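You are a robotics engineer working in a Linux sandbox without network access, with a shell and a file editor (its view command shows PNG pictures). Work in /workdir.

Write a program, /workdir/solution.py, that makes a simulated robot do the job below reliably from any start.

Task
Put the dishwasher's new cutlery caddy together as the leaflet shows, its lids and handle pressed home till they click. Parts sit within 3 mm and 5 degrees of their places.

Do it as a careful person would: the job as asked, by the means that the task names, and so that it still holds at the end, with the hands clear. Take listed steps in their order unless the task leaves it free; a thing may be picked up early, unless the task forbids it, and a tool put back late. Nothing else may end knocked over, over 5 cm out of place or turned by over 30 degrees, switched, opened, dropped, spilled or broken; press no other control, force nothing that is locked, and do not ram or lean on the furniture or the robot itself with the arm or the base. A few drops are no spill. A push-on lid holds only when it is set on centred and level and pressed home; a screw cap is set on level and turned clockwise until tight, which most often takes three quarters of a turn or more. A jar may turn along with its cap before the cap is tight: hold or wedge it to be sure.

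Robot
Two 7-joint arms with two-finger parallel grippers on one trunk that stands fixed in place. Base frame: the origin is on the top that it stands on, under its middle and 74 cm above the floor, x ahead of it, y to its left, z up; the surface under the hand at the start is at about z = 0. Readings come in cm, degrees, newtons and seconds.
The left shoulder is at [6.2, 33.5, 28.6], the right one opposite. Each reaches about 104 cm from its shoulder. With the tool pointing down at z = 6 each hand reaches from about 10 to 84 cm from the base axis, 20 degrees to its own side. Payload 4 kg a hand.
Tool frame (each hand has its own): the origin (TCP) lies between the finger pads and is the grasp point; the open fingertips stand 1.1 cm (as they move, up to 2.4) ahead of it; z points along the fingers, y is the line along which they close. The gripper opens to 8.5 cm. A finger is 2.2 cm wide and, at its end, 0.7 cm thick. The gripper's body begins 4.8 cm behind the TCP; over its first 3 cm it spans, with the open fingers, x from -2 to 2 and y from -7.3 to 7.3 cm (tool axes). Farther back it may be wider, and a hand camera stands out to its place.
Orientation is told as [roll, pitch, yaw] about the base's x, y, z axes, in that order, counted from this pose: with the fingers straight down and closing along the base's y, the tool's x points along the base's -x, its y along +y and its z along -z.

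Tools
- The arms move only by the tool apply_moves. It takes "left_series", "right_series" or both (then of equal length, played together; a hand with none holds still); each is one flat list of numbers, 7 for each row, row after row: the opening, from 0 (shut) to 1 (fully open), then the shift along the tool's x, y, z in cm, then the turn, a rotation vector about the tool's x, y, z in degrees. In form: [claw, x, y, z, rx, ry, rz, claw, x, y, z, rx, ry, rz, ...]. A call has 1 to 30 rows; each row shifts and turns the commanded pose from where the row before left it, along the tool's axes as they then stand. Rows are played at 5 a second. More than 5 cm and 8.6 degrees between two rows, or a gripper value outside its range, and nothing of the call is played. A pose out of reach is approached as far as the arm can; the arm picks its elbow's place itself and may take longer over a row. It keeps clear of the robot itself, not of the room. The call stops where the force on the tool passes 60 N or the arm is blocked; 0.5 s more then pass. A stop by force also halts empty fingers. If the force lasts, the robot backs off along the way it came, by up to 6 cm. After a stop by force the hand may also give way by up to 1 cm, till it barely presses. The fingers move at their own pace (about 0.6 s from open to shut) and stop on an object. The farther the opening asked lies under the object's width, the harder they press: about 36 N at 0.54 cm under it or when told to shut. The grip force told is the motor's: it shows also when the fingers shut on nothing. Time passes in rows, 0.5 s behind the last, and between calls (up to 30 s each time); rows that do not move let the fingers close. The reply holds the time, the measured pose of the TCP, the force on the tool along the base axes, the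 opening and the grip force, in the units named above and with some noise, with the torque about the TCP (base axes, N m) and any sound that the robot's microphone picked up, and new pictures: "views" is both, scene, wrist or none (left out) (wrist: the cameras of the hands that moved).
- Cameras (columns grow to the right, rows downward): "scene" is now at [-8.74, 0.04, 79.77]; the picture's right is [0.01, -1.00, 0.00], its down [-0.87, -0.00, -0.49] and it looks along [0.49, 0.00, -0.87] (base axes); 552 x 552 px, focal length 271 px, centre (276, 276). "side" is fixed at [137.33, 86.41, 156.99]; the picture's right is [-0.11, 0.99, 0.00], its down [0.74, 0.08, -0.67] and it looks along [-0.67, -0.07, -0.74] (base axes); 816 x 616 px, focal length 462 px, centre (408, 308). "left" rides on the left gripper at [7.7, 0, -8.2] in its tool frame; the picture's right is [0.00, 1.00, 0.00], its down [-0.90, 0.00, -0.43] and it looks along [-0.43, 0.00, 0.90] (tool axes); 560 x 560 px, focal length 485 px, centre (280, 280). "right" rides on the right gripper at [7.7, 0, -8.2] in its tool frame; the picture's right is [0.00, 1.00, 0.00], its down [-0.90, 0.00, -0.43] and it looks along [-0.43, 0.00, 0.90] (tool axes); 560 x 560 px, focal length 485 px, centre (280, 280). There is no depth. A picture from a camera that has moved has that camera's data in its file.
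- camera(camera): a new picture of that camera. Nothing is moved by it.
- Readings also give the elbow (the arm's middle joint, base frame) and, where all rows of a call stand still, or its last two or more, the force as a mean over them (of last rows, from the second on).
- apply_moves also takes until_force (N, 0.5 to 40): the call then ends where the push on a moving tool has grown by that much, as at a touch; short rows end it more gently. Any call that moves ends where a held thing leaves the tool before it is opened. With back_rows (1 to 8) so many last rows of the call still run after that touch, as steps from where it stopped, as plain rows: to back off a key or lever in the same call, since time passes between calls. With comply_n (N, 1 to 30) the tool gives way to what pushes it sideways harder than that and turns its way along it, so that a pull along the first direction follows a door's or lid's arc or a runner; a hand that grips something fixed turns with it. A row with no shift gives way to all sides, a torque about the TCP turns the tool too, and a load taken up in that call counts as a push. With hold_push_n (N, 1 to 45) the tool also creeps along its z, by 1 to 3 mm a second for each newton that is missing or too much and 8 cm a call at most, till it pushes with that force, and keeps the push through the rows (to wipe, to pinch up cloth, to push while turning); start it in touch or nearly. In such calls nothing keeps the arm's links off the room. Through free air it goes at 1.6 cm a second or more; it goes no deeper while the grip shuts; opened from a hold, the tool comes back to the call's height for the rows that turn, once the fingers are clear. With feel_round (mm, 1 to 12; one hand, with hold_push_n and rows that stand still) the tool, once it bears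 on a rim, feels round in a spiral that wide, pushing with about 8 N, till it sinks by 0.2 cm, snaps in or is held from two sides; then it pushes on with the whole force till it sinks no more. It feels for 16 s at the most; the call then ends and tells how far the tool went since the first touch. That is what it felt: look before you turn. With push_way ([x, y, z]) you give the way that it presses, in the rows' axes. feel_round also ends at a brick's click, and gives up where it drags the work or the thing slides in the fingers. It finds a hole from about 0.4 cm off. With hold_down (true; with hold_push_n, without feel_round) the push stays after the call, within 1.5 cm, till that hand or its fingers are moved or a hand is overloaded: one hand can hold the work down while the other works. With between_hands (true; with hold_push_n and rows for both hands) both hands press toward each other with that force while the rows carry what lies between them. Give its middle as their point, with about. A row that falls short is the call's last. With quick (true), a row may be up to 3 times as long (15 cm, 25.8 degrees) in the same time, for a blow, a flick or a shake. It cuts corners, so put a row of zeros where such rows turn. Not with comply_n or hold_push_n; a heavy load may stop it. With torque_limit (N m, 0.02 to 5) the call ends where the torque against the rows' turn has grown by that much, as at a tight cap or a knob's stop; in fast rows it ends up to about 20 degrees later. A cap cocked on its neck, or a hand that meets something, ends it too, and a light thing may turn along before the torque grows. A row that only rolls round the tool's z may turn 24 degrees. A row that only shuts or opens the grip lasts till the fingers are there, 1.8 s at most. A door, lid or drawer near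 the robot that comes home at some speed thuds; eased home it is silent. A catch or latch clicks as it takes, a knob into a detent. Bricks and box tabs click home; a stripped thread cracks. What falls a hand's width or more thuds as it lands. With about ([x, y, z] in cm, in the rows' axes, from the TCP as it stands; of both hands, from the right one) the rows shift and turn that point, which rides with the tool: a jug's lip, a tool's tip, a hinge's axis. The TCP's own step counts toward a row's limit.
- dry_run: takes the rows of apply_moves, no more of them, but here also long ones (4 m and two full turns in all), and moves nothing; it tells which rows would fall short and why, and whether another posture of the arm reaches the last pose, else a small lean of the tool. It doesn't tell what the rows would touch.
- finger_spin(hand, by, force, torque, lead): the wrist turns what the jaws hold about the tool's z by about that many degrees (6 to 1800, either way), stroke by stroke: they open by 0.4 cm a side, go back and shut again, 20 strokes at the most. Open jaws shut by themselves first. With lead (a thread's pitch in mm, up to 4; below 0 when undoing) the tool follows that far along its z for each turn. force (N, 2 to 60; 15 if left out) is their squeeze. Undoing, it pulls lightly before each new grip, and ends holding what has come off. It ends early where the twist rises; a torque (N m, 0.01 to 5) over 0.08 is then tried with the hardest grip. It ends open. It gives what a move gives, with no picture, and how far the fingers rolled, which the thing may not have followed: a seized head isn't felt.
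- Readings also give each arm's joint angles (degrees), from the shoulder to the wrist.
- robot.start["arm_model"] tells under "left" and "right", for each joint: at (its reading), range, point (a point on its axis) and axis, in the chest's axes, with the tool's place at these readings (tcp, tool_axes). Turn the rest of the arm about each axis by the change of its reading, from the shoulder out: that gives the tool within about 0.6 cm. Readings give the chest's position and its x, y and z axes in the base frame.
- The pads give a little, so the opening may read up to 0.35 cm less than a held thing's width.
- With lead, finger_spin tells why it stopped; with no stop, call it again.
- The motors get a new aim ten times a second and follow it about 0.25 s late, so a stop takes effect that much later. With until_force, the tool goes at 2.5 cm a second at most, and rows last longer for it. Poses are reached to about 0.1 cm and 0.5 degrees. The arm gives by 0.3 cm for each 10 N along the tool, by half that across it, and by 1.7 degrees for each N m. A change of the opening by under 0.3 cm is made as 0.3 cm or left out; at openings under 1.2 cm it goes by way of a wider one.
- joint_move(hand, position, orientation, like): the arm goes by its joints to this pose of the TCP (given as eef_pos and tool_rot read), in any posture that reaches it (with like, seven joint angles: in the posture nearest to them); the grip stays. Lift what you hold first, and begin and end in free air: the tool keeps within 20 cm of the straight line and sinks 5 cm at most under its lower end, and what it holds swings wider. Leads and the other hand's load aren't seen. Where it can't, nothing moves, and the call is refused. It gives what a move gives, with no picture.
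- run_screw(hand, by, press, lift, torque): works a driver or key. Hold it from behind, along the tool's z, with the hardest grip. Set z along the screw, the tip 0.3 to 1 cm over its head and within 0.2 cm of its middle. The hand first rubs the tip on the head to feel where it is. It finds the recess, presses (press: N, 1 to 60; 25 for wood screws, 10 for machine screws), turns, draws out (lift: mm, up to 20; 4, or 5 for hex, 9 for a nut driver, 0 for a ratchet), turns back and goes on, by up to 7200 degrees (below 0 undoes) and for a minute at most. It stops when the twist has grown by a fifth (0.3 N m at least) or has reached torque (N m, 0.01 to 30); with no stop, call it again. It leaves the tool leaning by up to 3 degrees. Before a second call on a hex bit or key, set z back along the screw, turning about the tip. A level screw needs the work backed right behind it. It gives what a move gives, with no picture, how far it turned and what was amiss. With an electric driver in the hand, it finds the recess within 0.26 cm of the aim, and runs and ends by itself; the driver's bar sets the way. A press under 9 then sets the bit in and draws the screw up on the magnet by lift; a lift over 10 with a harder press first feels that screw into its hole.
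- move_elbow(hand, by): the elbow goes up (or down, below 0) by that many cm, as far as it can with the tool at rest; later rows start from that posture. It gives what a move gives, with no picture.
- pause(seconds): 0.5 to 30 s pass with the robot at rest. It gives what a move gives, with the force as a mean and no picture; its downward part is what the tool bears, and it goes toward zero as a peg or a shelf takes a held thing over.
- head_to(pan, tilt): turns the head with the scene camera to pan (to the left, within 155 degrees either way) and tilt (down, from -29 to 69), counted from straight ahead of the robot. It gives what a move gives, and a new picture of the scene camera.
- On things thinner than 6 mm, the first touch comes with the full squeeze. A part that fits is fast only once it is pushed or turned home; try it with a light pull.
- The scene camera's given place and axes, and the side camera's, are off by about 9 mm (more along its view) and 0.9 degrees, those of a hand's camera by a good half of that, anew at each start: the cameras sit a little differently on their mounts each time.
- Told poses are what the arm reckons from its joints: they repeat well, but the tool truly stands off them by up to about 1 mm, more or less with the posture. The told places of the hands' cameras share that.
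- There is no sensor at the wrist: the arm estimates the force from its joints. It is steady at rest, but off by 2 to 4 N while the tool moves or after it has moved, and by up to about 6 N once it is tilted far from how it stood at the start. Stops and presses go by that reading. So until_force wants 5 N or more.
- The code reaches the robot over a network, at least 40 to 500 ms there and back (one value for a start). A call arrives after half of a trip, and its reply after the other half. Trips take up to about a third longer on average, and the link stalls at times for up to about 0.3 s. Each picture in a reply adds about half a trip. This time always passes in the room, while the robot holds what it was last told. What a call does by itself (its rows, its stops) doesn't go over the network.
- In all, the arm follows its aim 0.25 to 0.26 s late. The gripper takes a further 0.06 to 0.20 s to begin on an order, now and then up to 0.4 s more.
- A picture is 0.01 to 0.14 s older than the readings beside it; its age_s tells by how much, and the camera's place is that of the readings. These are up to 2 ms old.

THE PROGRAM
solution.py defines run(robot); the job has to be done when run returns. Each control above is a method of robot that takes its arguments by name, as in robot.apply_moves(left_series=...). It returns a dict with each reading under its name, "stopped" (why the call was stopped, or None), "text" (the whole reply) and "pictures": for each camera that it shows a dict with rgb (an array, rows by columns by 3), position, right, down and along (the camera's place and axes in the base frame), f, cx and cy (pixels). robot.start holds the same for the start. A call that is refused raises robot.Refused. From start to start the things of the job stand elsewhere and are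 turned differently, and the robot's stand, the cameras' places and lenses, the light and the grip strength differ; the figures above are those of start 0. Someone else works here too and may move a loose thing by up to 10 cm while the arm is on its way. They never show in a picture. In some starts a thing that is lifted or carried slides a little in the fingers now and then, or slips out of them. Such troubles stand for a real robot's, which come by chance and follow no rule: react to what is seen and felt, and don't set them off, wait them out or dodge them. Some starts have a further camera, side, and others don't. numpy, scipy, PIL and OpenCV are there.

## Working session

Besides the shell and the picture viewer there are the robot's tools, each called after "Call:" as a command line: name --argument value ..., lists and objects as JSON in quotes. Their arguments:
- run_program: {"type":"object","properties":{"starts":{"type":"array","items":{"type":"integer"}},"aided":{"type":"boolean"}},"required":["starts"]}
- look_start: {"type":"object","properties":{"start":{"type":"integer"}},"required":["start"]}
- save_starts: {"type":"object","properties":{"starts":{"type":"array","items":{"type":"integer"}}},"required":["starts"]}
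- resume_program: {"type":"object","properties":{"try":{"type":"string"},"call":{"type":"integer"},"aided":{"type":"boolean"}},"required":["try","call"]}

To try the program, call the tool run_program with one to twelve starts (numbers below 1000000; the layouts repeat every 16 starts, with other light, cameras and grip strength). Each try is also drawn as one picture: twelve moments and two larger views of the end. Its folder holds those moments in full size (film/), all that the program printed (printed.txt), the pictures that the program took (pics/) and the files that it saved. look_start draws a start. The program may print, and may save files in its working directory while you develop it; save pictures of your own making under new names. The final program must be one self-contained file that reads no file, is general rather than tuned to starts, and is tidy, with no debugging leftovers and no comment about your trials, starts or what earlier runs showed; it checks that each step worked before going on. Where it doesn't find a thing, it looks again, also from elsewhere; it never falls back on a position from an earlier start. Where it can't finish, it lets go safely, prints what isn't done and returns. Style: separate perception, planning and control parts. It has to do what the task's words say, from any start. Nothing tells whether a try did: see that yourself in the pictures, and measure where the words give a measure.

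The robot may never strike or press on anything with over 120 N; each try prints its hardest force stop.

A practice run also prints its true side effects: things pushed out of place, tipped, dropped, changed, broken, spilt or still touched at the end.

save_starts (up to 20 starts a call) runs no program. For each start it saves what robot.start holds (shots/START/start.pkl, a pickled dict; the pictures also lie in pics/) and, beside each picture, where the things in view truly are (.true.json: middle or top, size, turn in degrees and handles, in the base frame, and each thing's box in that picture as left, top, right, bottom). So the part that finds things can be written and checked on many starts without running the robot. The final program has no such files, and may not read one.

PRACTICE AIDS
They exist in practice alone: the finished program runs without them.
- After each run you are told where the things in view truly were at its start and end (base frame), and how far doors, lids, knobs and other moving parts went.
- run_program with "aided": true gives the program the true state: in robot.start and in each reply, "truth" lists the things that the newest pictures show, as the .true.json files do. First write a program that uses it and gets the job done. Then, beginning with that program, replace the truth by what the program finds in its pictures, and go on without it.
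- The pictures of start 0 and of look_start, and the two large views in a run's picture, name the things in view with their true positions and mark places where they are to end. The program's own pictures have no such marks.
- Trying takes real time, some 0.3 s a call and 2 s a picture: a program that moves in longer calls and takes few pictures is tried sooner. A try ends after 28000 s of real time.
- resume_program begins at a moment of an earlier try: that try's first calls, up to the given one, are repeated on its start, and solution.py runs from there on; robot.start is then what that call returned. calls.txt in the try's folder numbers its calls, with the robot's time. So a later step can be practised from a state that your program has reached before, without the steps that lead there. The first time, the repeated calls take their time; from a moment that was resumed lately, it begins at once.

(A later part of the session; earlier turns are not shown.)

```bash
cd /workdir; cat runs/012_start0/trace.txt | cut -c1-230 | head -170
```

```text
      #3 refine blue lid 0.98/230 at[40.98 34.19 1.26] h0.1 t0.6
      #3 refine blue lid 0.98/230 at[22.10 37.97 1.44] h177.2 t0.2
      #3 refine blue lid 0.98/226 at[35.25 24.66 1.50] h154.8 t0.7
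      #3 refine blue lid 0.97/226 at[31.13 38.68 1.36] h153.9 t2.2
      #5 refine shell 0.97/404 at[35.96 -0.25 10.18] h0.1 t0.7
      #5 refine long divider 0.62/181 at[46.13 4.20 9.47] h90.2 t0.1
      #5 refine handle 0.73/148 at[31.27 -1.14 11.53] h90.1 t0.1
      #5 refine handle 0.66/159 at[31.26 2.21 12.31] h90.1 t1.1
      #5 refine orange lid 0.98/290 at[20.21 9.38 1.44] h17.2 t0.8
      #5 refine orange lid 0.98/272 at[22.15 -10.90 1.56] h131.0 t0.8
      #8 refine long divider 0.92/212 at[36.87 -27.77 9.34] h90.0 t2.1
      #8 refine long divider 0.86/164 at[36.87 -21.89 9.33] h90.0 t1.0
      #8 refine cross divider 0.81/118 at[25.63 -37.46 9.33] h0.0 t2.1
      #8 refine cross divider 0.92/118 at[25.65 -28.43 9.34] h-0.0 t2.0
      #8 refine cross divider 0.96/69 at[25.64 -18.80 8.98] h0.0 t0.6
      #10 refine cross divider 0.84/118 at[25.69 -19.54 9.35] h-0.0 t3.8
      #13 refine shell 0.96/414 at[35.92 0.16 10.20] h0.1 t0.5
      #15 refine shell 0.94/414 at[36.10 0.15 10.16] h0.2 t0.7
      #17 refine shell 0.95/414 at[36.13 -0.01 10.12] h0.2 t0.7
      #19 refine shell 0.97/414 at[36.09 -0.19 10.16] h0.2 t0.7
      #21 refine shell 0.97/414 at[35.87 -0.21 10.18] h0.1 t0.6
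   mount [0.24 -0.14 -0.11 -0.57 -0.18 -0.21] shell [35.99 -0.03 10.32 0.00 0.00 0.31] misfit 0.29 5
      #24 refine shell 0.96/414 at[35.16 -0.18 9.84] h-0.0 t0.6
      #26 refine shell 0.95/414 at[35.57 -0.79 9.87] h-0.0 t0.4
      #28 refine shell 0.96/414 at[36.39 -0.84 9.97] h-0.0 t0.2
      #30 refine shell 0.97/414 at[36.86 0.01 9.88] h0.0 t0.3
      #32 refine shell 0.95/414 at[36.25 0.77 9.84] h-0.0 t0.3
   mount [-0.79 -0.25 -0.50 -0.33 -0.09 0.15] shell [35.98 -0.03 10.32 0.00 0.00 -0.18] misfit 0.47 5
== long divider [0.00 0.00 -0.05] # 32 t 94.3
      #34 refine long divider 0.86/212 at[37.68 -28.02 9.87] h89.8 t1.8
      #35 fit long divider 0.83/337 d[0.01 -0.01 -0.02 -1.04 0.14 -0.02] at[37.69 -28.01 9.86]
   #37 t=103.9 lower(4.40,8) free r [37.74 -28.05 8.87] rot[0.2, -0.2, -90.1] F[-0.1 1.1 -0.3] o=2.18
   #40 t=107.0 centre err[-0.05 0.04] rot[-0.3 -0.2 -0.1] r [37.63 -27.96 8.88] rot[0.3, -0.2, -90.1] F[-0.2 0.2 -1.3] o=2.18
   #41 t=108.1 opening(0.0) r [37.82 -27.97 8.90] rot[0.7, -0.1, -90.1] F[3.1 -0.6 -1.2] o=0.41
   #42 t=109.3 lift(4.0) r [37.59 -27.92 12.88] rot[0.3, -0.2, -90.1] F[0.9 -0.4 -2.1] o=0.41 | true [37.6, -28.0, 9.4] yaw -90.0 tilt 0 rel [-0.07 -0.01 3.48]
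      grip [-0.04 0.00 -0.96 -0.00 0.10 0.00] [-31.8, 27.8, -54.6, 123.5, 33.3, 44.4, 45.3]
      #44 fit shell 0.98/188 d[-0.01 -0.00 -0.03 -0.02 0.00 -0.01] at[35.97 -0.03 10.29]
   #44 t=112.3 hover r [35.95 -0.04 21.39] rot[0.3, -0.2, -90.1] F[2.2 0.5 -1.3] o=0.41 | true [36.0, -0.1, 17.9] yaw -90.0 tilt 0 rel [-0.05 0.03 3.49]
      grip [-0.04 0.00 -0.96 -0.00 0.10 0.00] [13.7, 33.9, -54.2, 93.3, 29.5, 68.2, 15.3]
   #46 t=114.7 lower(2.47,6) free r [35.94 0.01 18.92] rot[0.2, -0.2, -90.1] F[-0.1 -0.2 -0.6] o=0.41 | true [36.0, 0.0, 15.4] yaw -90.0 tilt 0 rel [0.00 0.05 3.52]
   #46 t=114.7 centre err[-0.00 -0.02] rot[-0.2 -0.1 -0.1] r [35.94 0.01 18.92] rot[0.2, -0.2, -90.1] F[-0.1 -0.2 -0.6] o=0.41 | true [36.0, 0.0, 15.4] yaw -90.0 tilt 0 rel [0.00 0.05 3.52]
   #47 t=119.8 lower(10.11,6) HIT r [35.95 -0.05 9.27] rot[0.2, -0.2, -90.1] F[-0.9 0.4 -0.3] o=0.41 | true [36.0, -0.1, 5.7] yaw -90.0 tilt 0 rel [-0.04 0.04 3.57]
   #49 t=121.7 opening(2.2) r [35.96 -0.05 9.26] rot[0.2, -0.2, -90.1] F[-0.6 0.4 -0.6] o=2.21 | true [36.0, -0.1, 5.7] yaw -90.0 tilt 0 rel [-0.04 0.03 3.56]
   #50 t=123.3 lift(7.0) r [35.96 -0.03 16.27] rot[0.3, -0.1, -90.1] F[1.4 -0.1 -1.6] o=2.21
      #52 fit shell 0.95/394 d[0.00 0.00 0.01 0.00 0.01 -0.01] at[35.98 -0.02 10.30]
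      #52 fit long divider 0.84/212 d[-0.08 -0.01 -0.06 0.34 0.01 -0.03] at[35.99 -0.10 10.19]
      fitted long divider [0.01 -0.08 -0.11 0.27 0.27 89.97]
== cross divider [0.00 0.00 -0.05] # 52 t 128.3
      #54 refine cross divider 0.86/118 at[26.46 -19.21 9.86] h-0.2 t2.1
      #55 fit cross divider 0.75/236 d[0.04 -0.01 0.01 -0.09 0.09 0.02] at[26.50 -19.23 9.87]
   #57 t=136.3 lower(4.40,8) free r [26.58 -19.19 8.98] rot[0.1, -6.1, -180.0] F[1.7 1.2 -1.2] o=2.21
   #57 t=136.3 centre err[-0.00 0.03] rot[-0.1 -0.1 -0.2] r [26.58 -19.19 8.98] rot[0.1, -6.1, -180.0] F[1.7 1.2 -1.2] o=2.21
   #58 t=137.4 opening(0.0) r [26.54 -19.35 8.98] rot[0.5, -6.1, 179.9] F[1.9 -3.1 -0.7] o=0.41
   #59 t=138.6 lift(4.0) r [26.55 -19.20 12.99] rot[0.1, -6.1, -179.9] F[1.0 0.6 -0.5] o=0.41 | true [26.5, -19.2, 9.3] yaw -90.0 tilt 0 rel [0.34 -0.01 3.67]
      grip [-0.14 0.00 -0.88 -0.00 6.10 0.00] [6.1, 15.6, -28.5, 131.2, 6.3, 40.3, -38.9]
      #61 fit shell 0.94/269 d[0.00 -0.05 0.01 -0.02 0.01 -0.04] at[35.98 -0.07 10.31]
   #61 t=141.4 hover r [36.02 0.06 21.47] rot[0.1, -6.0, -180.0] F[1.0 -0.7 -2.1] o=0.41 | true [36.0, 0.1, 17.6] yaw -90.0 tilt 0 rel [0.38 -0.05 3.85]
      grip [-0.14 0.00 -0.88 -0.00 6.10 0.00] [24.0, 30.4, -32.2, 89.0, 11.6, 68.8, -57.6]
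   #63 t=143.8 lower(2.40,6) free r [36.05 -0.02 18.99] rot[0.1, -6.1, -180.0] F[0.6 0.6 -0.9] o=0.41 | true [36.0, 0.0, 15.1] yaw -90.0 tilt 0 rel [0.36 -0.03 3.87]
   #63 t=143.8 centre err[0.03 0.04] rot[-0.1 -0.0 -0.2] r [36.05 -0.02 18.99] rot[0.1, -6.1, -180.0] F[0.6 0.6 -0.9] o=0.41 | true [36.0, 0.0, 15.1] yaw -90.0 tilt 0 rel [0.36 -0.03 3.87]
   #64 t=146.8 lower(5.94,6) free r [35.97 -0.01 13.13] rot[0.1, -6.0, -180.0] F[1.5 1.0 -0.6] o=0.41 | true [35.9, 0.0, 9.2] yaw -90.0 tilt 0 rel [0.34 -0.02 3.92]
   #66 t=148.5 opening(2.2) r [35.98 -0.01 13.15] rot[0.1, -6.1, 179.7] F[1.0 0.2 -0.9] o=2.21 | true [35.9, 0.0, 5.7] yaw -91.0 tilt 0 rel [0.71 -0.02 7.42]
   #67 t=150.1 lift(7.0) r [35.96 -0.01 20.12] rot[0.0, -6.0, 179.7] F[0.2 -0.9 -1.5] o=2.21
      #69 fit shell 0.95/394 d[-0.01 0.04 0.00 0.00 0.01 0.05] at[35.97 -0.03 10.32]
      #69 fit long divider 0.87/212 d[0.03 0.03 -0.04 0.33 -0.02 0.02] at[35.95 -0.08 10.17]
      #69 fit cross divider 0.88/118 d[-0.05 -0.00 -0.05 -0.32 0.00 -0.52] at[35.91 -0.04 10.21]
      fitted long divider [-0.02 -0.05 -0.15 0.55 0.52 90.00]
      fitted cross divider [-0.05 -0.00 -0.10 -0.32 0.00 -0.52]
== cross divider [0.00 5.90 -0.05] # 69 t 153.1
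      #71 refine cross divider 0.88/118 at[26.49 -28.71 9.91] h-0.2 t2.2
      #72 fit cross divider 0.86/236 d[0.01 -0.00 -0.00 0.03 -0.01 -0.02] at[26.50 -28.71 9.90]
   #74 t=161.5 lower(4.40,8) free r [26.62 -28.62 9.09] rot[0.1, -12.2, 179.8] F[0.8 -0.3 -0.6] o=2.18
   #77 t=164.4 centre err[0.02 -0.06] rot[-0.1 -0.2 0.0] r [26.71 -28.76 9.09] rot[0.1, -12.2, 179.8] F[1.2 -0.1 -0.2] o=2.18
   #78 t=165.5 opening(0.0) r [26.72 -28.86 9.09] rot[0.5, -12.2, 179.8] F[0.8 -3.2 -0.8] o=0.41
   #79 t=166.7 lift(4.0) r [26.71 -28.74 13.10] rot[0.1, -12.1, 179.8] F[0.8 -0.9 -1.2] o=0.41 | true [26.4, -28.8, 9.4] yaw -90.0 tilt 0 rel [0.47 0.05 3.68]
      grip [-0.39 0.00 -0.75 -0.00 12.20 0.00] [-0.5, 14.3, -10.8, 132.1, 0.8, 45.9, -11.1]
      #81 fit shell 0.92/240 d[-0.02 -0.06 -0.00 -0.03 -0.00 -0.07] at[35.95 -0.09 10.31]
   #81 t=170.2 hover r [36.16 5.92 21.47] rot[0.1, -12.1, 179.8] F[1.7 -0.1 -0.5] o=0.41 | true [35.9, 5.9, 17.7] yaw -90.0 tilt 0 rel [0.54 0.01 3.74]
      grip [-0.39 0.00 -0.75 -0.00 12.20 0.00] [35.5, 36.8, -19.9, 75.4, 2.3, 77.0, -53.3]
   #83 t=172.6 lower(2.38,6) free r [36.17 5.84 19.08] rot[0.1, -12.2, 179.8] F[-0.4 -0.4 -0.7] o=0.41 | true [35.9, 5.8, 15.3] yaw -90.0 tilt 0 rel [0.54 0.03 3.75]
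   #83 t=172.6 centre err[-0.03 0.01] rot[-0.1 -0.0 -0.1] r [36.17 5.84 19.08] rot[0.1, -12.2, 179.8] F[-0.4 -0.4 -0.7] o=0.41 | true [35.9, 5.8, 15.3] yaw -90.0 tilt 0 rel [0.54 0.03 3.75]
   #84 t=175.5 lower(5.97,6) free r [36.22 5.85 13.02] rot[0.1, -12.1, 179.8] F[-0.4 0.0 0.0] o=0.41 | true [36.0, 5.9, 9.3] yaw -90.0 tilt 0 rel [0.56 -0.06 3.68]
   #86 t=177.3 opening(2.2) r [36.22 5.85 13.04] rot[0.1, -12.1, 179.8] F[-0.3 -0.1 0.1] o=2.21 | true [36.0, 5.9, 5.7] yaw -90.0 tilt 0 rel [1.32 -0.06 7.22]
   #87 t=178.8 lift(7.0) r [36.18 5.88 20.10] rot[0.1, -12.1, 179.8] F[1.3 0.0 -0.9] o=2.21
      #89 fit shell 0.95/394 d[0.01 0.06 0.01 0.00 0.01 0.12] at[35.96 -0.03 10.33]
      #89 fit long divider 0.87/212 d[0.01 -0.00 -0.04 0.23 -0.04 0.00] at[35.94 -0.07 10.14]
      #89 fit cross divider 0.92/118 d[-0.01 -0.00 -0.03 -0.31 0.00 -0.04] at[35.90 -0.04 10.19]
      #89 fit cross divider 0.71/118 d[-0.01 -0.01 -0.07 0.03 0.01 -0.20] at[35.96 5.86 10.21]
      fitted long divider [-0.02 -0.04 -0.19 0.75 0.67 90.00]
      fitted cross divider [-0.06 -0.01 -0.13 -0.62 0.01 -0.56]
      fitted cross divider [-0.01 5.89 -0.12 0.03 0.01 -0.20]
== cross divider [0.00 -5.90 -0.05] # 89 t 181.9
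      #91 refine cross divider 0.86/118 at[26.49 -37.71 9.89] h-0.2 t2.2
      #92 fit cross divider 0.83/236 d[0.00 0.01 0.00 0.02 -0.05 0.04] at[26.49 -37.70 9.90]
   #94 t=190.5 lower(4.40,8) free r [26.68 -37.60 8.98] rot[0.4, -12.0, 179.7] F[1.4 0.1 -0.8] o=2.18
   #97 t=193.4 centre err[-0.01 -0.05] rot[-0.4 -0.0 0.2] r [26.67 -37.74 8.97] rot[0.4, -12.0, 179.7] F[1.1 0.0 -0.6] o=2.18
   #98 t=194.6 opening(0.0) r [26.66 -37.86 8.97] rot[0.4, -12.0, 179.7] F[0.2 -4.2 -1.1] o=0.41
   #99 t=195.7 lift(4.0) r [26.59 -37.71 12.99] rot[0.1, -12.0, 179.8] F[0.6 -0.7 -1.8] o=0.41 | true [26.4, -37.7, 9.4] yaw -90.0 tilt 0 rel [0.56 -0.02 3.55]
      grip [-0.36 0.00 -0.87 -0.00 12.00 0.00] [2.7, 13.8, 15.3, 133.0, -1.4, 45.5, 13.5]
      #101 fit shell 0.92/258 d[0.03 -0.01 -0.03 -0.03 -0.00 -0.05] at[35.99 -0.04 10.30]
   #101 t=199.0 hover r [36.14 -5.80 21.35] rot[0.1, -12.0, 179.8] F[1.2 -1.2 -1.5] o=0.41 | true [35.9, -5.8, 17.5] yaw -90.0 tilt 0 rel [0.57 -0.01 3.82]
      grip [-0.36 0.00 -0.87 -0.00 12.00 0.00] [35.2, 25.4, -1.8, 93.2, -6.7, 71.3, -34.4]
   #103 t=201.4 lower(2.39,6) free r [36.15 -5.85 18.94] rot[0.1, -12.0, 179.8] F[2.4 0.2 0.0] o=0.41 | true [35.9, -5.8, 15.1] yaw -90.0 tilt 0 rel [0.55 -0.06 3.81]
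   #104 t=202.3 centre err[0.01 -0.03] rot[-0.1 0.0 0.0] r [36.15 -5.95 18.91] rot[0.1, -12.0, 179.8] F[1.7 1.0 0.0] o=0.41 | true [36.0, -5.9, 15.0] yaw -90.0 tilt 0 rel [0.67 -0.06 3.86]
   #105 t=205.3 lower(5.99,6) free r [36.10 -5.95 12.93] rot[0.1, -12.0, 179.8] F[1.8 -0.7 0.1] o=0.41 | true [35.9, -6.0, 9.0] yaw -90.0 tilt 0 rel [0.62 0.04 3.89]
   #107 t=207.0 opening(2.2) r [36.10 -5.95 12.98] rot[0.1, -12.0, 179.8] F[1.7 -0.9 0.1] o=2.21 | true [35.9, -6.0, 5.7] yaw -90.0 tilt 0 rel [1.32 0.04 7.16]
   #108 t=208.6 lift(7.0) r [36.16 -5.93 19.95] rot[0.1, -12.0, 179.8] F[0.7 -0.1 -0.7] o=2.21
      #110 fit shell 0.95/411 d[-0.05 -0.02 0.01 -0.01 0.00 0.01] at[35.94 -0.05 10.30]
      #110 fit long divider 0.71/212 d[0.03 0.01 -0.03 -0.18 0.02 -0.05] at[35.91 -0.06 10.08]
      #110 fit cross divider 0.95/82 d[0.01 0.01 -0.04 0.00 0.00 0.01] at[35.89 -0.05 10.13]
      #110 fit cross divider 0.77/118 d[0.01 0.02 -0.07 0.09 -0.03 -0.00] at[35.96 5.85 10.11]
      #110 fit cross divider 0.69/118 d[-0.08 -0.05 -0.01 -0.04 -0.03 -0.00] at[35.84 -6.01 10.24]
      fitted long divider [-0.03 -0.01 -0.22 0.60 0.54 89.95]
      fitted cross divider [-0.06 0.01 -0.18 -0.62 0.01 -0.55]
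      fitted cross divider [-0.01 5.91 -0.19 0.12 -0.02 -0.21]
      fitted cross divider [-0.08 -5.95 -0.06 -0.04 -0.03 -0.00]
== blue lid [2.90 -2.95 0.30] # 110 t 214.1
      #113 refine blue lid 0.97/229 at[35.28 25.00 1.61] h155.0 t0.2
      #114 fit blue lid 0.95/416 d[-0.01 -0.01 0.01 -0.10 0.05 -0.00] at[35.30 25.00 1.63]
   #116 t=227.5 lower(2.30,8) free l [35.33 25.02 4.29] rot[0.0, 0.1, 155.0] F[0.4 -0.1 0.4] o=1.97
   #116 t=227.5 centre err[0.04 0.02] rot[-0.0 0.2 0.0] l [35.33 25.02 4.29] rot[0.0, 0.1, 155.0] F[0.4 -0.1 0.4] o=1.97
   #117 t=228.6 opening(0.0) l [35.45 25.05 4.29] rot[0.0, 0.2, 155.0] F[0.7 -0.5 0.3] o=0.48
   #118 t=229.8 lift(4.0) l [35.39 25.02 8.33] rot[0.0, 0.2, 155.0] F[1.4 -1.1 -0.5] o=0.48 | true [35.3, 25.1, 6.0] yaw 65.0 tilt 0 rel [-0.12 -0.03 2.33]
      grip [-0.13 0.00 2.66 0.48 0.00 -180.00] [-11.9, 27.5, -35.1, 129.7, 31.1, 30.8, -22.4]
      #120 fit shell 0.92/161 d[0.04 0.02 0.02 -0.01 0.01 0.48] at[35.98 -0.03 10.32]
   #120 t=233.0 hover l [38.98 -2.97 16.82] rot[0.0, 0.6, 179.9] F[1.2 -0.3 0.7] o=0.48 | true [38.9, -3.0, 14.2] yaw 90.0 tilt 1 rel [-0.11 0.03 2.62]
      grip [0.02 -0.01 2.93 -0.05 -0.15 179.76] [26.1, 36.3, -35.0, 89.7, 23.5, 61.0, -67.1]
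   #122 t=235.5 lower(2.48,6) free l [38.94 -2.91 14.31] rot[0.0, 0.1, -179.7] F[-0.3 -1.2 0.9] o=0.48 | true [38.8, -2.9, 11.6] yaw 90.0 tilt 0 rel [-0.14 -0.01 2.71]
   #123 t=236.4 centre err[-0.03 -0.03] rot[0.1 0.1 -0.2] l [38.84 -3.00 14.29] rot[0.0, 0.1, -179.7] F[0.3 -1.2 1.0] o=0.48 | true [38.7, -3.0, 11.6] yaw 90.0 tilt 0 rel [-0.14 -0.00 2.69]
   #124 t=238.4 lower(1.50,6) HIT l [38.92 -3.05 13.64] rot[0.0, 0.0, -179.7] F[-0.1 -1.9 1.4] o=0.48 | true [38.8, -3.0, 11.0] yaw 90.0 tilt 0 rel [-0.12 -0.05 2.64]
   #125 t=240.1 lower(1.00,6) HIT l [38.93 -3.07 13.64] rot[0.0, 0.0, -179.6] F[-0.1 -2.1 1.3] o=0.48 | true [38.8, -3.1, 11.0] yaw 90.0 tilt 0 rel [-0.13 0.03 2.64]
   #126 t=241.5 lower(1.00,6) HIT l [38.93 -3.07 13.64] rot[0.0, 0.0, -179.6] F[-0.1 -2.3 1.4] o=0.48 | true [38.8, -3.1, 11.0] yaw 90.0 tilt 0 rel [-0.13 0.03 2.64]
   #127 t=242.9 lower(1.00,6) HIT l [38.93 -3.07 13.64] rot[0.0, 0.1, -179.6] F[-0.3 -2.3 1.0] o=0.48 | true [38.8, -3.1, 11.0] yaw 90.0 tilt 0 rel [-0.13 0.03 2.64]
   #128 t=244.4 lower(1.00,6) HIT l [38.93 -3.07 13.64] rot[0.0, 0.1, -179.6] F[-0.3 -2.0 1.2] o=0.48 | true [38.8, -3.1, 11.0] yaw 90.0 tilt 0 rel [-0.13 0.03 2.64]
   #129 t=245.8 lower(1.00,6) HIT l [38.93 -3.07 13.64] rot[0.0, 0.0, -179.6] F[-0.5 -2.2 1.2] o=0.48 | true [38.8, -3.1, 11.0] yaw 90.0 tilt 0 rel [-0.13 0.03 2.64]
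   #130 t=247.2 lower(1.00,6) HIT l [38.93 -3.07 13.64] rot[0.0, 0.0, -179.6] F[-0.4 -2.2 1.2] o=0.48 | true [38.8, -3.1, 11.0] yaw 90.0 tilt 0 rel [-0.13 0.03 2.64]
   #131 t=248.8 lower(1.00,6) HIT l [38.93 -3.06 13.64] rot[0.0, 0.1, -179.7] F[-0.6 -2.3 1.0] o=0.48 | true [38.8, -3.1, 11.0] yaw 90.0 tilt 0 rel [-0.13 0.04 2.64]
   #133 t=250.5 opening(2.0) l [38.93 -3.07 13.63] rot[0.0, 0.1, -179.6] F[-0.6 -2.4 0.0] o=2.01 | true [38.8, -3.1, 11.0] yaw 90.0 tilt 0 rel [-0.13 0.03 2.63]
   #134 t=252.1 lift(7.0) l [38.90 -3.01 20.66] rot[0.0, 0.1, -179.6] F[0.3 -1.6 -0.1] o=2.01
      #136 fit shell 0.96/399 d[-0.07 -0.07 -0.00 -0.00 0.00 -0.22] at[35.91 -0.10 10.32]
      #136 fit long divider 0.85/194 d[0.02 -0.01 0.02 -0.36 0.04 0.07] at[35.89 -0.10 10.12]
      #136 fit cross divider 0.94/79 d[0.00 0.00 -0.01 0.14 -0.01 0.26] at[35.86 -0.09 10.14]
      #136 fit cross divider 0.79/118 d[-0.02 -0.01 -0.02 0.08 -0.02 -0.03] at[35.88 5.80 10.12]
      #136 fit cross divider 0.83/82 d[0.02 -0.01 -0.02 -0.06 -0.06 -0.02] at[35.86 -6.07 10.24]
      #136 fit blue lid 0.87/226 d[0.04 -0.04 -0.10 3.94 -4.58 0.75] at[38.85 -3.09 10.53]
      fitted long divider [-0.02 0.01 -0.20 0.29 0.29 90.02]
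      fitted cross divider [-0.06 0.01 -0.18 -0.48 0.00 -0.29]
      fitted cross divider [-0.02 5.90 -0.20 0.20 -0.05 -0.24]
      fitted cross divider [-0.06 -5.97 -0.09 -0.09 -0.09 -0.02]
      fitted blue lid [2.94 -2.99 0.20 3.94 -4.58 0.75]
== blue lid [2.90 2.95 0.30] # 137 t 260.9
      #139 refine blue lid 0.97/229 at[40.97 34.51 1.62] h0.3 t0.2
      #140 fit blue lid 0.94/421 d[0.01 0.01 0.01 0.12 -0.04 0.02] at[40.98 34.51 1.63]
   #142 t=270.8 lower(2.30,8) free l [40.91 34.62 4.32] rot[-0.4, -0.2, -179.5] F[-0.3 0.1 0.7] o=2.01
   #143 t=271.7 centre err[0.00 0.01] rot[0.3 -0.1 -0.2] l [40.99 34.51 4.31] rot[-0.4, -0.2, -179.5] F[-0.6 0.1 0.3] o=2.01
   #144 t=272.7 opening(0.0) l [40.99 34.51 4.30] rot[-0.4, -0.2, -179.5] F[-0.5 0.0 0.3] o=0.48
   #145 t=273.9 lift(4.0) l [41.01 34.43 8.28] rot[-0.4, -0.2, -179.5] F[0.4 -1.5 0.6] o=0.48 | true [41.0, 34.5, 5.9] yaw -90.0 tilt 0 rel [-0.00 -0.05 2.38]
      grip [-0.00 0.00 2.67 -0.00 0.08 0.00] [0.6, 26.7, 3.7, 122.3, -2.4, 31.3, 4.4]
      #147 fit shell 0.87/126 d[0.05 0.02 0.01 0.00 0.00 -0.01] at[35.96 -0.09 10.33]
   #147 t=277.1 hover l [38.86 2.85 16.81] rot[0.0, -0.2, -179.9] F[0.5 -1.4 -1.0] o=0.48 | true [38.9, 2.9, 14.4] yaw -90.0 tilt 0 rel [0.05 -0.05 2.41]
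      grip [0.17 -0.00 2.65 -0.11 0.18 -0.30] [38.9, 27.3, -4.9, 98.4, 2.6, 54.6, -44.8]
   #149 t=279.9 lower(2.67,6) free l [38.69 2.92 14.07] rot[-0.1, -0.2, -179.9] F[0.2 -1.2 0.6] o=0.48 | true [38.7, 2.9, 11.7] yaw -90.0 tilt 0 rel [0.02 0.02 2.37]
   #151 t=281.8 centre err[0.04 0.05] rot[-0.0 -0.1 -0.3] l [38.74 2.91 14.05] rot[-0.1, -0.3, -179.9] F[-0.1 -0.5 0.4] o=0.48 | true [38.7, 2.9, 11.7] yaw -90.0 tilt 0 rel [-0.03 0.01 2.35]
   #152 t=283.6 lower(1.50,6) HIT l [38.77 2.88 13.34] rot[-0.1, -0.2, -179.9] F[-0.2 -0.5 1.0] o=0.48 | true [38.8, 2.9, 11.0] yaw -90.0 tilt 0 rel [0.04 -0.02 2.34]
   #153 t=285.0 lower(1.00,6) HIT l [38.76 2.87 13.34] rot[-0.1, -0.2, -179.9] F[-0.1 -0.2 0.9] o=0.48 | true [38.8, 2.9, 11.0] yaw -90.0 tilt 0 rel [0.05 -0.03 2.34]
   #154 t=286.5 lower(1.00,6) HIT l [38.76 2.86 13.34] rot[-0.1, -0.2, -179.9] F[0.1 -0.1 1.0] o=0.48 | true [38.8, 2.9, 11.0] yaw -90.0 tilt 0 rel [0.05 -0.04 2.34]
   #155 t=287.9 lower(1.00,6) HIT l [38.76 2.86 13.34] rot[-0.1, -0.2, -179.9] F[-0.3 0.1 1.4] o=0.48 | true [38.8, 2.9, 11.0] yaw -90.0 tilt 0 rel [0.05 -0.04 2.34]
   #156 t=289.4 lower(1.00,6) HIT l [38.76 2.86 13.34] rot[-0.1, -0.2, -179.9] F[0.5 -0.3 1.7] o=0.48 | true [38.8, 2.9, 11.0] yaw -90.0 tilt 0 rel [0.05 -0.04 2.34]
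   #157 t=290.9 lower(1.00,6) HIT l [38.76 2.87 13.34] rot[-0.1, -0.2, -179.9] F[0.5 -0.4 1.6] o=0.48 | true [38.8, 2.9, 11.0] yaw -90.0 tilt 0 rel [0.05 -0.03 2.34]
   #158 t=292.4 lower(1.00,6) HIT l [38.76 2.87 13.34] rot[0.0, -0.2, -179.9] F[0.4 -0.2 0.8] o=0.48 | true [38.8, 2.9, 11.0] yaw -90.0 tilt 0 rel [0.05 -0.03 2.34]
```

```bash
cd /workdir; cat runs/012_start0/trace.txt | cut -c1-230 | tail -n +171 | grep -v "fit cross\|fitted cross" | head -60; cat runs/012_start0/printed.txt | tail -30; ls runs/012_start0 runs/012_start0/film
```

```text
   #159 t=293.9 lower(1.00,6) HIT l [38.76 2.87 13.34] rot[-0.1, -0.2, -179.9] F[0.4 -0.5 1.7] o=0.48 | true [38.8, 2.9, 11.0] yaw -90.0 tilt 0 rel [0.05 -0.03 2.34]
   #161 t=295.6 opening(2.0) l [38.76 2.86 13.34] rot[-0.1, -0.2, -179.9] F[0.1 -0.8 0.9] o=2.01 | true [38.8, 2.9, 11.0] yaw -90.0 tilt 0 rel [0.05 -0.04 2.34]
   #162 t=297.2 lift(7.0) l [38.69 2.89 20.36] rot[0.0, -0.2, -179.9] F[-0.1 -1.1 -0.4] o=2.01
      #164 fit shell 0.95/369 d[-0.05 -0.00 -0.02 -0.01 0.00 0.08] at[35.91 -0.09 10.32]
      #164 fit long divider 0.86/179 d[0.00 0.00 0.01 -0.30 0.04 -0.04] at[35.88 -0.08 10.13]
      #164 fit blue lid 0.85/226 d[-0.02 -0.00 0.07 2.05 -1.08 -0.03] at[38.82 -3.08 10.58]
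      #164 fit blue lid 0.87/226 d[0.00 0.03 -0.12 -0.98 -2.95 0.04] at[38.80 2.89 10.50]
      fitted long divider [-0.03 0.01 -0.19 0.02 0.09 89.98]
      fitted blue lid [2.91 -3.00 0.27 6.00 -5.65 0.77]
      fitted blue lid [2.90 2.98 0.18 -0.98 -2.95 0.04]
== blue lid [-2.90 -2.95 0.30] # 164 t 302.2
      #166 refine blue lid 0.96/226 at[31.17 39.03 1.62] h154.0 t0.1
      #167 fit blue lid 0.95/422 d[-0.02 -0.00 0.02 -0.04 0.03 -0.01] at[31.19 39.03 1.64]
   #169 t=311.8 lower(2.30,8) free l [31.41 39.03 4.41] rot[-0.2, -6.0, 153.7] F[0.5 0.1 0.6] o=2.01
   #170 t=312.8 centre err[0.03 -0.02] rot[0.3 0.0 0.3] l [31.38 38.92 4.39] rot[-0.2, -5.9, 153.7] F[0.4 0.1 0.5] o=2.01
   #171 t=313.9 opening(0.0) l [31.38 38.92 4.38] rot[-0.2, -5.9, 153.7] F[0.3 0.2 0.7] o=0.48
   #172 t=315.1 lift(4.0) l [31.40 38.92 8.46] rot[-0.2, -5.9, 153.7] F[-0.2 -0.1 -0.2] o=0.48 | true [31.2, 39.0, 6.0] yaw -116.0 tilt 0 rel [0.04 0.03 2.47]
      grip [0.06 0.00 2.75 9.37 -0.00 179.76] [-10.0, 21.4, -1.0, 133.7, 7.9, 29.9, 28.3]
   !! 174 317.3 stopped in row 8 (left hand): the held thing left the tool; the commanded pose is now the measured one {'heard': 'thud'}
Traceback (most recent call last):
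  File "solution.py", line 1101, in run
    try: (experiment if 'experiment' in globals() else _run)(REC)
         ~~~~~~~~~~~~~~~~~~~~~~~~~~~~~~~~~~~~~~~~~~~~~~~~~~~^^^^^
  File "solution.py", line 1058, in run
    Assembly(robot).run()
    ~~~~~~~~~~~~~~~~~~~^^
  File "solution.py", line 1053, in run
    self.fit_part(shape, seat)
    ~~~~~~~~~~~~~^^^^^^^^^^^^^
  File "solution.py", line 1134, in _fit_part
    def _fit_part(s,shape,seat): print('==',shape.name,fmt(seat[:3,3]),'#',REC.n,'t',REC.last.get('t')); return _fp(s,shape,seat)
                                                                                                                ~~~^^^^^^^^^^^^^^
  File "solution.py", line 1037, in fit_part
    target = self.hover(hand, seat)
  File "solution.py", line 1109, in g
    try: r=f(*a,**k)
           ~^^^^^^^^
  File "solution.py", line 962, in hover
    view = self.travel(hand, [shifted(target, z=height) @ inverse(hand.load.pose)], look=True)
  File "solution.py", line 843, in travel
    return hand.move(poses, look=look)
           ~~~~~~~~~^^^^^^^^^^^^^^^^^^
  File "solution.py", line 742, in move
    reply = self._play(self._rows(poses + poses[-1:] * (2 if look else int(rest)), step), picture=look)
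  File "solution.py", line 736, in _play
    raise Dropped("the part slipped out of the fingers")
<run_path>.Dropped: the part slipped out of the fingers
EXC Dropped('the part slipped out of the fingers')
calls 174 real 415 cpu 29
runs/012_start0:
calls.txt
film
film.png
log.pkl
pics
printed.txt
solution.py
state1.pkl
state2.pkl
state3.pkl
state4.pkl
state5.pkl
state6.pkl
trace.txt

runs/012_start0/film:
00_0s.png
01_34s.png
02_54s.png
03_75s.png
04_94s.png
05_113s.png
06_144s.png
07_170s.png
08_202s.png
09_238s.png
10_281s.png
11_317s.png
```

```bash
cd /workdir; cat w/dev.py; cat w/sub.py; cat w/mont.py w/crop.py
```

```text
import glob,pickle,json,sys,time,os
import numpy as np, cv2
from PIL import Image
np.set_printoptions(precision=3,suppress=True,linewidth=170)
exec(compile(''.join(open(f).read() for f in sorted(glob.glob('/workdir/src/*.py'))),'/workdir/w/all.py','exec')); open('/workdir/w/all.py','w').write(''.join(open(f).read() for f in sorted(glob.glob('/workdir/src/*.py'))))
def toolpose(r,h):
    T=frame(r[h+'_eef_pos']); T[:3,:3]=Rotation.from_euler('xyz',r[h+'_tool_rot'],degrees=True).as_matrix()@np.diag([-1.,1,-1]); return T
def vec(T): return np.r_[T[:3,3],Rotation.from_matrix(T[:3,:3]).as_rotvec(degrees=True)]
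def fmt(v,n=2): return '['+' '.join(f'{x:.{n}f}' for x in np.ravel(v))+']'
class Lazy(dict):
    def __missing__(s,k):
        if k=='rgb': return np.array(Image.open(s['file']).convert('RGB'))
        raise KeyError(k)
def load(run):
    """list of (name,kw,reply); pictures get their file"""
    run=glob.glob(f'/workdir/runs/{run}*')[0]; L=pickle.load(open(run+'/log.pkl','rb')); F={}
    for f in sorted(glob.glob(run+'/pics/*.png'),key=lambda f:int(os.path.basename(f).split('_')[0])): F.setdefault(f[:-4].split('_')[-1],[]).append(f)
    for n,k,r in L[::-1]:
        for c in list(r.get('pictures',{})):
            if F.get(c): r['pictures'][c]=Lazy(r['pictures'][c],file=F[c].pop())
    return L
def mkview(r,h=None,mount=np.eye(4)):
    h=h or [c for c in r['pictures'] if c in('left','right')][0]
    if isinstance(mount,dict): mount=mount[h]
    q=r['pictures'][h]; p=dict(q,rgb=q['rgb']); R=np.column_stack([p['right'],p['down'],p['along']])@CAMERA_IN_TOOL[:3,:3].T
    p['position']=np.array(r[h+'_eef_pos'])+R@CAMERA_IN_TOOL[:3,3]
    T=toolpose(r,h); return View(p,mount,[b.grown(.15).moved(T) for b in finger_boxes(r[h+'_opening'])])
def draw(view,items,screens=(),zoom=None,size=500,label=''):
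    im=view.rgb.astype(np.uint8)[...,::-1]
    al=[visible_outline(view,s,p,screens) for s,p in items]
    px=np.vstack([a[1] for a in al]) if al else np.zeros((0,2))
    H=im.shape[0]
    if zoom is None and len(px): lo,hi=px.min(0),px.max(0); c=(lo+hi)/2; w=max((hi-lo).max()*1.15,60)
    elif zoom is None or zoom=='all': c=np.array(im.shape[1::-1])/2; w=im.shape[1]
    else: c=np.array(zoom[:2]); w=zoom[2]
    k=size/w*(-1 if H==560 else 1); M=np.array([[k,0,size/2-k*c[0]],[0,k,size/2-k*c[1]]])
    o=cv2.warpAffine(np.ascontiguousarray(im),M,(size,size),flags=cv2.INTER_CUBIC)
    for (s,p),(pts,pix,n) in zip(items,al):
        off,cl=find_edges(view,s.colour,pix,n,2.5)
        for q,e,c_ in zip(pix,off,cl):
            q=q@M[:,:2].T+M[:,2]; cv2.circle(o,tuple(np.round(q*16).astype(int)),16,(0,255,0) if abs(e)<1 and c_>.4 else (255,0,255),-1,cv2.LINE_AA,4)
    cv2.putText(o,label,(3,14),0,0.45,(0,255,255),1)
    return o
def sheet(ims,cols,out='/workdir/w/a.png'):
    ims=list(ims)
    while len(ims)%cols: ims.append(np.zeros_like(ims[0]))
    cv2.imwrite(out,np.vstack([np.hstack(ims[i:i+cols]) for i in range(0,len(ims),cols)]))
def profile_edges(view,colour,pose,a,b,side,thr=.25):
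    """edges along the line a->b (part frame), averaged over +-side"""
    a,b,side=map(lambda x:np.array(x,float),(a,b,side)); n=int(np.linalg.norm(b-a)/.004); t=np.linspace(0,1,n)
    P=a+t[None,:,None]*(b-a)+np.linspace(-1,1,9)[:,None,None]*side
    pr=view.sample(view.channel(colour),view.pixels(place(pose,P))).mean(0); g=ndimage.gaussian_filter1d(pr,6,order=1)
    k=[i for i in range(1,n-1) if abs(g[i])>thr*abs(g).max() and abs(g[i])>=abs(g[i-1]) and abs(g[i])>abs(g[i+1])]
    ax=np.argmax(abs(b-a)); return ' '.join(f"{(a+t[i]*(b-a))[ax]:.3f}{'^' if g[i]>0 else 'v'}" for i in k)
def rectview(view,pose,eu,ev,ur,vr,size=500,gam=1,grid=.5):
    k=size/(ur[1]-ur[0]); u,v=np.meshgrid(ur[0]+np.arange(size)/k,vr[1]-np.arange(int((vr[1]-vr[0])*k))/k)
    q=view.pixels(place(pose,u[...,None]*np.array(eu)+v[...,None]*np.array(ev))).astype(np.float32)
    im=cv2.remap(view.rgb,q[...,0],q[...,1],cv2.INTER_CUBIC).clip(0,255); im=(255*(im/255)**gam).astype(np.uint8)[...,::-1].copy(); ov=im.copy()
    for a in np.arange(np.ceil(ur[0]/grid)*grid,ur[1],grid):
        x=int(round((a-ur[0])*k)); cv2.line(ov,(x,0),(x,9999),(0,255,255),1); [cv2.putText(i,f'{a:g}',(x+2,12),0,.35,(255,255,0),1) for i in (im,ov)]
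    for a in np.arange(np.ceil(vr[0]/grid)*grid,vr[1],grid):
        y=int(round((vr[1]-a)*k)); cv2.line(ov,(0,y),(9999,y),(0,255,255),1); [cv2.putText(i,f'{a:g}',(2,y-2),0,.35,(255,255,0),1) for i in (im,ov)]
    return cv2.addWeighted(im,.75,ov,.25,0)
def sub(f,a,b,n=1):
    f='/workdir/src/'+f if '/' not in f else f
    s=open(f).read(); assert a in s,(f,a); open(f,'w').write(s.replace(a,b) if n==0 else s.replace(a,b,n))
def cut(f,a,b,new):
    f='/workdir/src/'+f if '/' not in f else f
    s=open(f).read(); i=s.index(a); j=s.index(b,i) if b else len(s); open(f,'w').write(s[:i]+new+s[j:])
A,B,C,P,K,J='a_geometry.py','b_models.py','c_perception.py','e_planning.py','f_control.py','g_job.py'
import sys, cv2, numpy as np, glob
# usage: mont.py out cols scale files...
out=sys.argv[1]; cols=int(sys.argv[2]); sc=float(sys.argv[3]); fs=sys.argv[4:]
ims=[]
for f in fs:
    im=cv2.imread(f)
    if 'left' in f or 'right' in f: im=im[::-1,::-1].copy()
    im=cv2.resize(im,None,fx=sc,fy=sc,interpolation=cv2.INTER_CUBIC if sc>1 else cv2.INTER_AREA)
    cv2.putText(im,f.split('/')[-1][:-4],(3,14),0,0.5,(0,255,255),1)
    ims.append(im)
h=max(i.shape[0] for i in ims); w=max(i.shape[1] for i in ims)
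ims=[cv2.copyMakeBorder(i,0,h-i.shape[0],0,w-i.shape[1],0) for i in ims]
while len(ims)%cols: ims.append(np.zeros_like(ims[0]))
cv2.imwrite(out,np.vstack([np.hstack(ims[i:i+cols]) for i in range(0,len(ims),cols)]))
import sys, cv2, numpy as np
# usage: crop.py out cols size  file:x,y,w ...   (coordinates in the upright picture; centre x,y and width w)
out=sys.argv[1]; cols=int(sys.argv[2]); S=int(sys.argv[3]); ims=[]
for a in sys.argv[4:]:
    f,b=a.split(':'); b=[float(x) for x in b.split(',')]; x,y,w=b[:3]; g=b[3] if len(b)>3 else 1
    im=cv2.imread(f)
    if 'left' in f or 'right' in f: im=im[::-1,::-1].copy()
    k=S/w
    M=np.array([[k,0,S/2-k*x],[0,k,S/2-k*y]])
    o=cv2.warpAffine(im,M,(S,S),flags=cv2.INTER_CUBIC)
    o=(255*(o/255.)**g).astype(np.uint8)
    cv2.putText(o,f.split('/')[-1][:-4],(3,14),0,0.45,(0,255,255),1)
    ims.append(o)
while len(ims)%cols: ims.append(np.zeros_like(ims[0]))
cv2.imwrite(out,np.vstack([np.hstack(ims[i:i+cols]) for i in range(0,len(ims),cols)]))
```

```bash
cd /workdir; grep -n "==\|!!\|HIT\|opening(2\|grip \|hover\|centre" runs/012_start1/trace.txt | cut -c1-220 | sed -n 14,75p
```

```text
67:   #65 t=184.1 centre err[-0.02 -0.03] rot[-0.1 0.0 0.2] r [36.01 -0.06 18.90] rot[0.1, -5.9, 179.8] F[-2.1 1.1 -1.1] o=0.39 | true [35.9, -0.1, 15.0] yaw -90.0 tilt 0 rel [0.29 0.03 3.89]
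69:   #68 t=190.3 opening(2.2) r [36.02 -0.08 13.00] rot[0.1, -5.9, 179.9] F[-1.4 -0.1 -0.3] o=2.18 | true [36.0, -0.1, 5.7] yaw -90.0 tilt 0 rel [0.73 0.01 7.26]
76:== cross divider [0.00 5.90 -0.05] # 71 t 196.5
80:   #77 t=209.2 centre err[0.01 -0.01] rot[-0.3 0.2 0.1] r [26.95 -28.64 9.60] rot[0.3, -11.8, -180.0] F[-0.5 -0.7 -1.2] o=2.22
83:      grip [-0.34 0.00 -0.83 -0.00 11.70 0.00] [5.3, 13.0, -4.2, 131.7, -1.4, 46.9, -8.4]
85:   #81 t=216.9 hover r [36.12 5.80 21.44] rot[0.0, -11.8, 180.0] F[-0.7 0.0 -1.7] o=0.39 | true [35.7, 5.8, 17.2] yaw -90.0 tilt 0 rel [0.46 0.00 4.24]
86:      grip [-0.34 0.00 -0.83 -0.00 11.70 0.00] [38.2, 35.7, -14.9, 76.3, -0.5, 76.4, -50.8]
88:   #83 t=220.4 centre err[-0.05 -0.03] rot[-0.0 -0.2 -0.1] r [36.12 5.82 19.09] rot[0.0, -11.9, -180.0] F[-0.6 -0.1 2.4] o=0.39 | true [35.7, 5.8, 14.8] yaw -90.0 tilt 0 rel [0.47 0.02 4.28]
89:   #84 t=221.9 lower(5.94,6) HIT r [36.12 5.79 19.04] rot[0.0, -11.9, -179.9] F[-0.1 -0.1 -0.8] o=0.39 | true [35.7, 5.8, 14.8] yaw -90.0 tilt 1 rel [0.46 -0.01 4.24]
91:   #87 t=226.2 lower(6.19,6) HIT r [36.24 5.86 19.02] rot[0.0, -11.5, 179.6] F[0.0 0.8 -1.1] o=0.39 | true [35.8, 5.9, 14.8] yaw -90.0 tilt 1 rel [0.41 -0.04 4.22]
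93:   #90 t=230.5 lower(6.17,6) HIT r [36.09 5.90 19.00] rot[0.0, -11.5, -179.9] F[-0.6 0.5 -1.3] o=0.39 | true [35.6, 5.9, 14.7] yaw -90.0 tilt 1 rel [0.38 -0.00 4.31]
95:   #93 t=234.8 lower(6.15,6) HIT r [36.10 5.88 18.91] rot[0.0, -12.0, 179.6] F[0.1 -0.6 -0.8] o=0.39 | true [35.6, 5.9, 14.7] yaw -90.0 tilt 2 rel [0.39 -0.02 4.22]
97:   #96 t=239.2 lower(6.06,6) HIT r [36.18 5.81 18.92] rot[0.0, -11.5, -179.9] F[-0.5 0.3 -0.5] o=0.39 | true [35.7, 5.8, 14.7] yaw -90.0 tilt 2 rel [0.37 0.01 4.23]
99:   #99 t=243.6 lower(6.07,6) HIT r [36.18 5.90 18.90] rot[0.0, -11.6, -179.8] F[0.0 -1.0 -1.0] o=0.39 | true [35.7, 5.9, 14.6] yaw -90.0 tilt 2 rel [0.39 -0.00 4.31]
101:   #102 t=248.0 lower(6.05,6) HIT r [36.14 5.78 18.81] rot[-0.2, -12.1, 179.7] F[-0.7 -0.1 -1.6] o=0.39 | true [35.6, 5.8, 14.6] yaw -90.0 tilt 3 rel [0.35 -0.00 4.23]
103:   #105 t=252.3 lower(5.96,6) HIT r [36.19 5.77 18.86] rot[0.2, -11.3, -179.9] F[-0.5 0.8 -0.3] o=0.39 | true [35.7, 5.7, 14.6] yaw -90.0 tilt 2 rel [0.35 0.05 4.27]
105:   #108 t=256.5 lower(6.01,6) HIT r [36.03 5.96 19.06] rot[0.2, -11.8, 179.6] F[0.0 -1.2 -1.3] o=0.39 | true [35.5, 5.9, 14.8] yaw -90.0 tilt 3 rel [0.35 0.05 4.28]
107:   #111 t=260.5 opening(2.2) r [36.05 5.95 19.37] rot[0.2, -11.8, 179.6] F[-0.3 -0.1 -1.1] o=2.18 | true [35.9, 5.8, 11.9] yaw -90.0 tilt 36 rel [1.38 0.13 7.34]
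116:== cross divider [0.00 -5.90 -0.05] # 114 t 266.1
120:   #119 t=277.6 centre err[0.03 -0.03] rot[0.3 0.0 0.0] r [26.76 -37.72 8.95] rot[-0.3, -12.0, 180.0] F[0.4 0.4 -1.1] o=2.15
123:      grip [-0.43 0.00 -0.86 -0.00 11.90 0.00] [9.8, 14.1, 24.2, 133.0, -4.3, 45.9, 17.6]
125:   #123 t=285.2 hover r [36.16 -5.93 21.46] rot[-0.1, -11.8, -179.7] F[-1.9 -0.5 -1.8] o=0.39 | true [35.9, -6.0, 17.8] yaw -90.0 tilt 0 rel [0.49 0.07 3.64]
126:      grip [-0.43 0.00 -0.86 -0.00 11.90 0.00] [39.2, 24.9, 4.0, 93.5, -9.0, 71.5, -31.5]
128:   #125 t=289.1 centre err[0.02 -0.01] rot[0.0 0.0 -0.4] r [36.21 -5.95 18.96] rot[-0.1, -11.9, -179.7] F[-0.2 -0.3 -0.3] o=0.39 | true [35.9, -5.9, 15.3] yaw -90.0 tilt 0 rel [0.45 -0.05 3.65]
129:   #126 t=292.7 lower(5.89,6) HIT r [36.19 -5.93 13.92] rot[-0.1, -11.8, -179.7] F[-0.3 -0.5 -0.3] o=0.39 | true [35.9, -5.9, 10.2] yaw -90.0 tilt 0 rel [0.48 -0.03 3.70]
132:   #131 t=299.8 opening(2.2) r [36.28 -5.97 13.06] rot[-0.1, -11.8, 179.8] F[-1.1 0.1 -2.0] o=2.18 | true [36.0, -6.0, 5.7] yaw -90.0 tilt 0 rel [1.23 0.04 7.26]
143:== blue lid [2.90 -2.95 0.30] # 134 t 305.8
147:   #143 t=331.5 centre err[-0.05 -0.00] rot[0.2 0.4 0.0] l [36.65 25.73 4.09] rot[-0.2, 0.4, 172.3] F[0.4 0.9 4.2] o=1.95
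150:      grip [0.10 0.00 2.53 0.15 0.00 -180.00] [-20.1, 32.3, -45.7, 127.8, 41.5, 35.7, -48.7]
152:   #147 t=338.8 hover l [39.24 -2.25 16.76] rot[-1.9, 0.4, 179.8] F[4.7 12.5 7.9] o=0.51 | true [39.3, -2.1, 14.6] yaw -91.0 tilt 3 rel [0.04 -0.08 2.16]
153:      grip [-0.02 0.02 2.95 1.61 1.29 -179.39] [20.3, 40.6, -46.6, 88.5, 32.5, 66.4, -73.9]
154:   #149 t=342.0 lower(2.36,6) HIT l [39.16 -2.28 16.41] rot[-0.1, 1.3, -179.1] F[0.5 3.5 1.3] o=0.51 | true [39.3, -2.2, 14.2] yaw -89.0 tilt 2 rel [0.09 -0.07 2.21]
155:   #152 t=346.5 centre err[0.16 0.09] rot[1.5 0.7 -0.6] l [38.99 -2.92 16.73] rot[-0.7, 1.7, -178.8] F[7.2 14.6 6.1] o=0.51 | true [39.1, -2.8, 14.6] yaw -89.0 tilt 2 rel [0.05 -0.09 2.13]
158:   #155 t=354.9 lower(1.00,6) HIT l [39.32 -2.34 13.74] rot[-1.6, 2.1, -178.7] F[1.8 5.9 1.1] o=0.51 | true [39.5, -2.2, 11.6] yaw -89.0 tilt 2 rel [0.10 -0.08 2.15]
159:   #156 t=356.9 lower(1.00,6) HIT l [39.49 -2.17 13.67] rot[-1.9, 2.3, -178.7] F[0.6 3.8 1.9] o=0.51 | true [39.6, -2.0, 11.5] yaw -89.0 tilt 3 rel [0.03 -0.10 2.18]
160:   #157 t=358.9 lower(1.00,6) HIT l [39.49 -2.10 13.69] rot[-2.0, 2.3, -178.8] F[-0.1 3.8 2.5] o=0.51 | true [39.7, -2.0, 11.5] yaw -89.0 tilt 2 rel [0.12 -0.02 2.20]
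161:   #158 t=360.8 lower(1.00,6) HIT l [39.51 -2.09 13.70] rot[-2.1, 2.4, -178.8] F[0.1 4.3 3.7] o=0.51 | true [39.7, -2.0, 11.5] yaw -89.0 tilt 3 rel [0.10 -0.01 2.21]
162:   #159 t=362.7 lower(1.00,6) HIT l [39.51 -2.07 13.71] rot[-2.3, 2.7, -178.6] F[1.6 3.9 3.2] o=0.51 | true [39.7, -1.9, 11.6] yaw -89.0 tilt 3 rel [0.09 -0.08 2.12]
163:   #160 t=364.4 lower(1.00,6) HIT l [39.52 -2.05 13.71] rot[-2.2, 2.6, -178.5] F[1.1 3.8 1.4] o=0.51 | true [39.7, -1.9, 11.5] yaw -88.0 tilt 3 rel [0.08 -0.06 2.22]
164:   #162 t=367.8 opening(2.0) l [39.54 -2.10 13.73] rot[-2.7, 2.7, -178.4] F[-0.5 0.3 -0.1] o=1.99 | true [40.0, -1.8, 11.5] yaw -90.0 tilt 0 rel [0.36 -0.18 2.26]
177:== blue lid [2.90 2.95 0.30] # 166 t 380.6
190:    def _fit_part(s,shape,seat): print('==',shape.name,fmt(seat[:3,3]),'#',REC.n,'t',REC.last.get('t')); return _fp(s,shape,seat)
```

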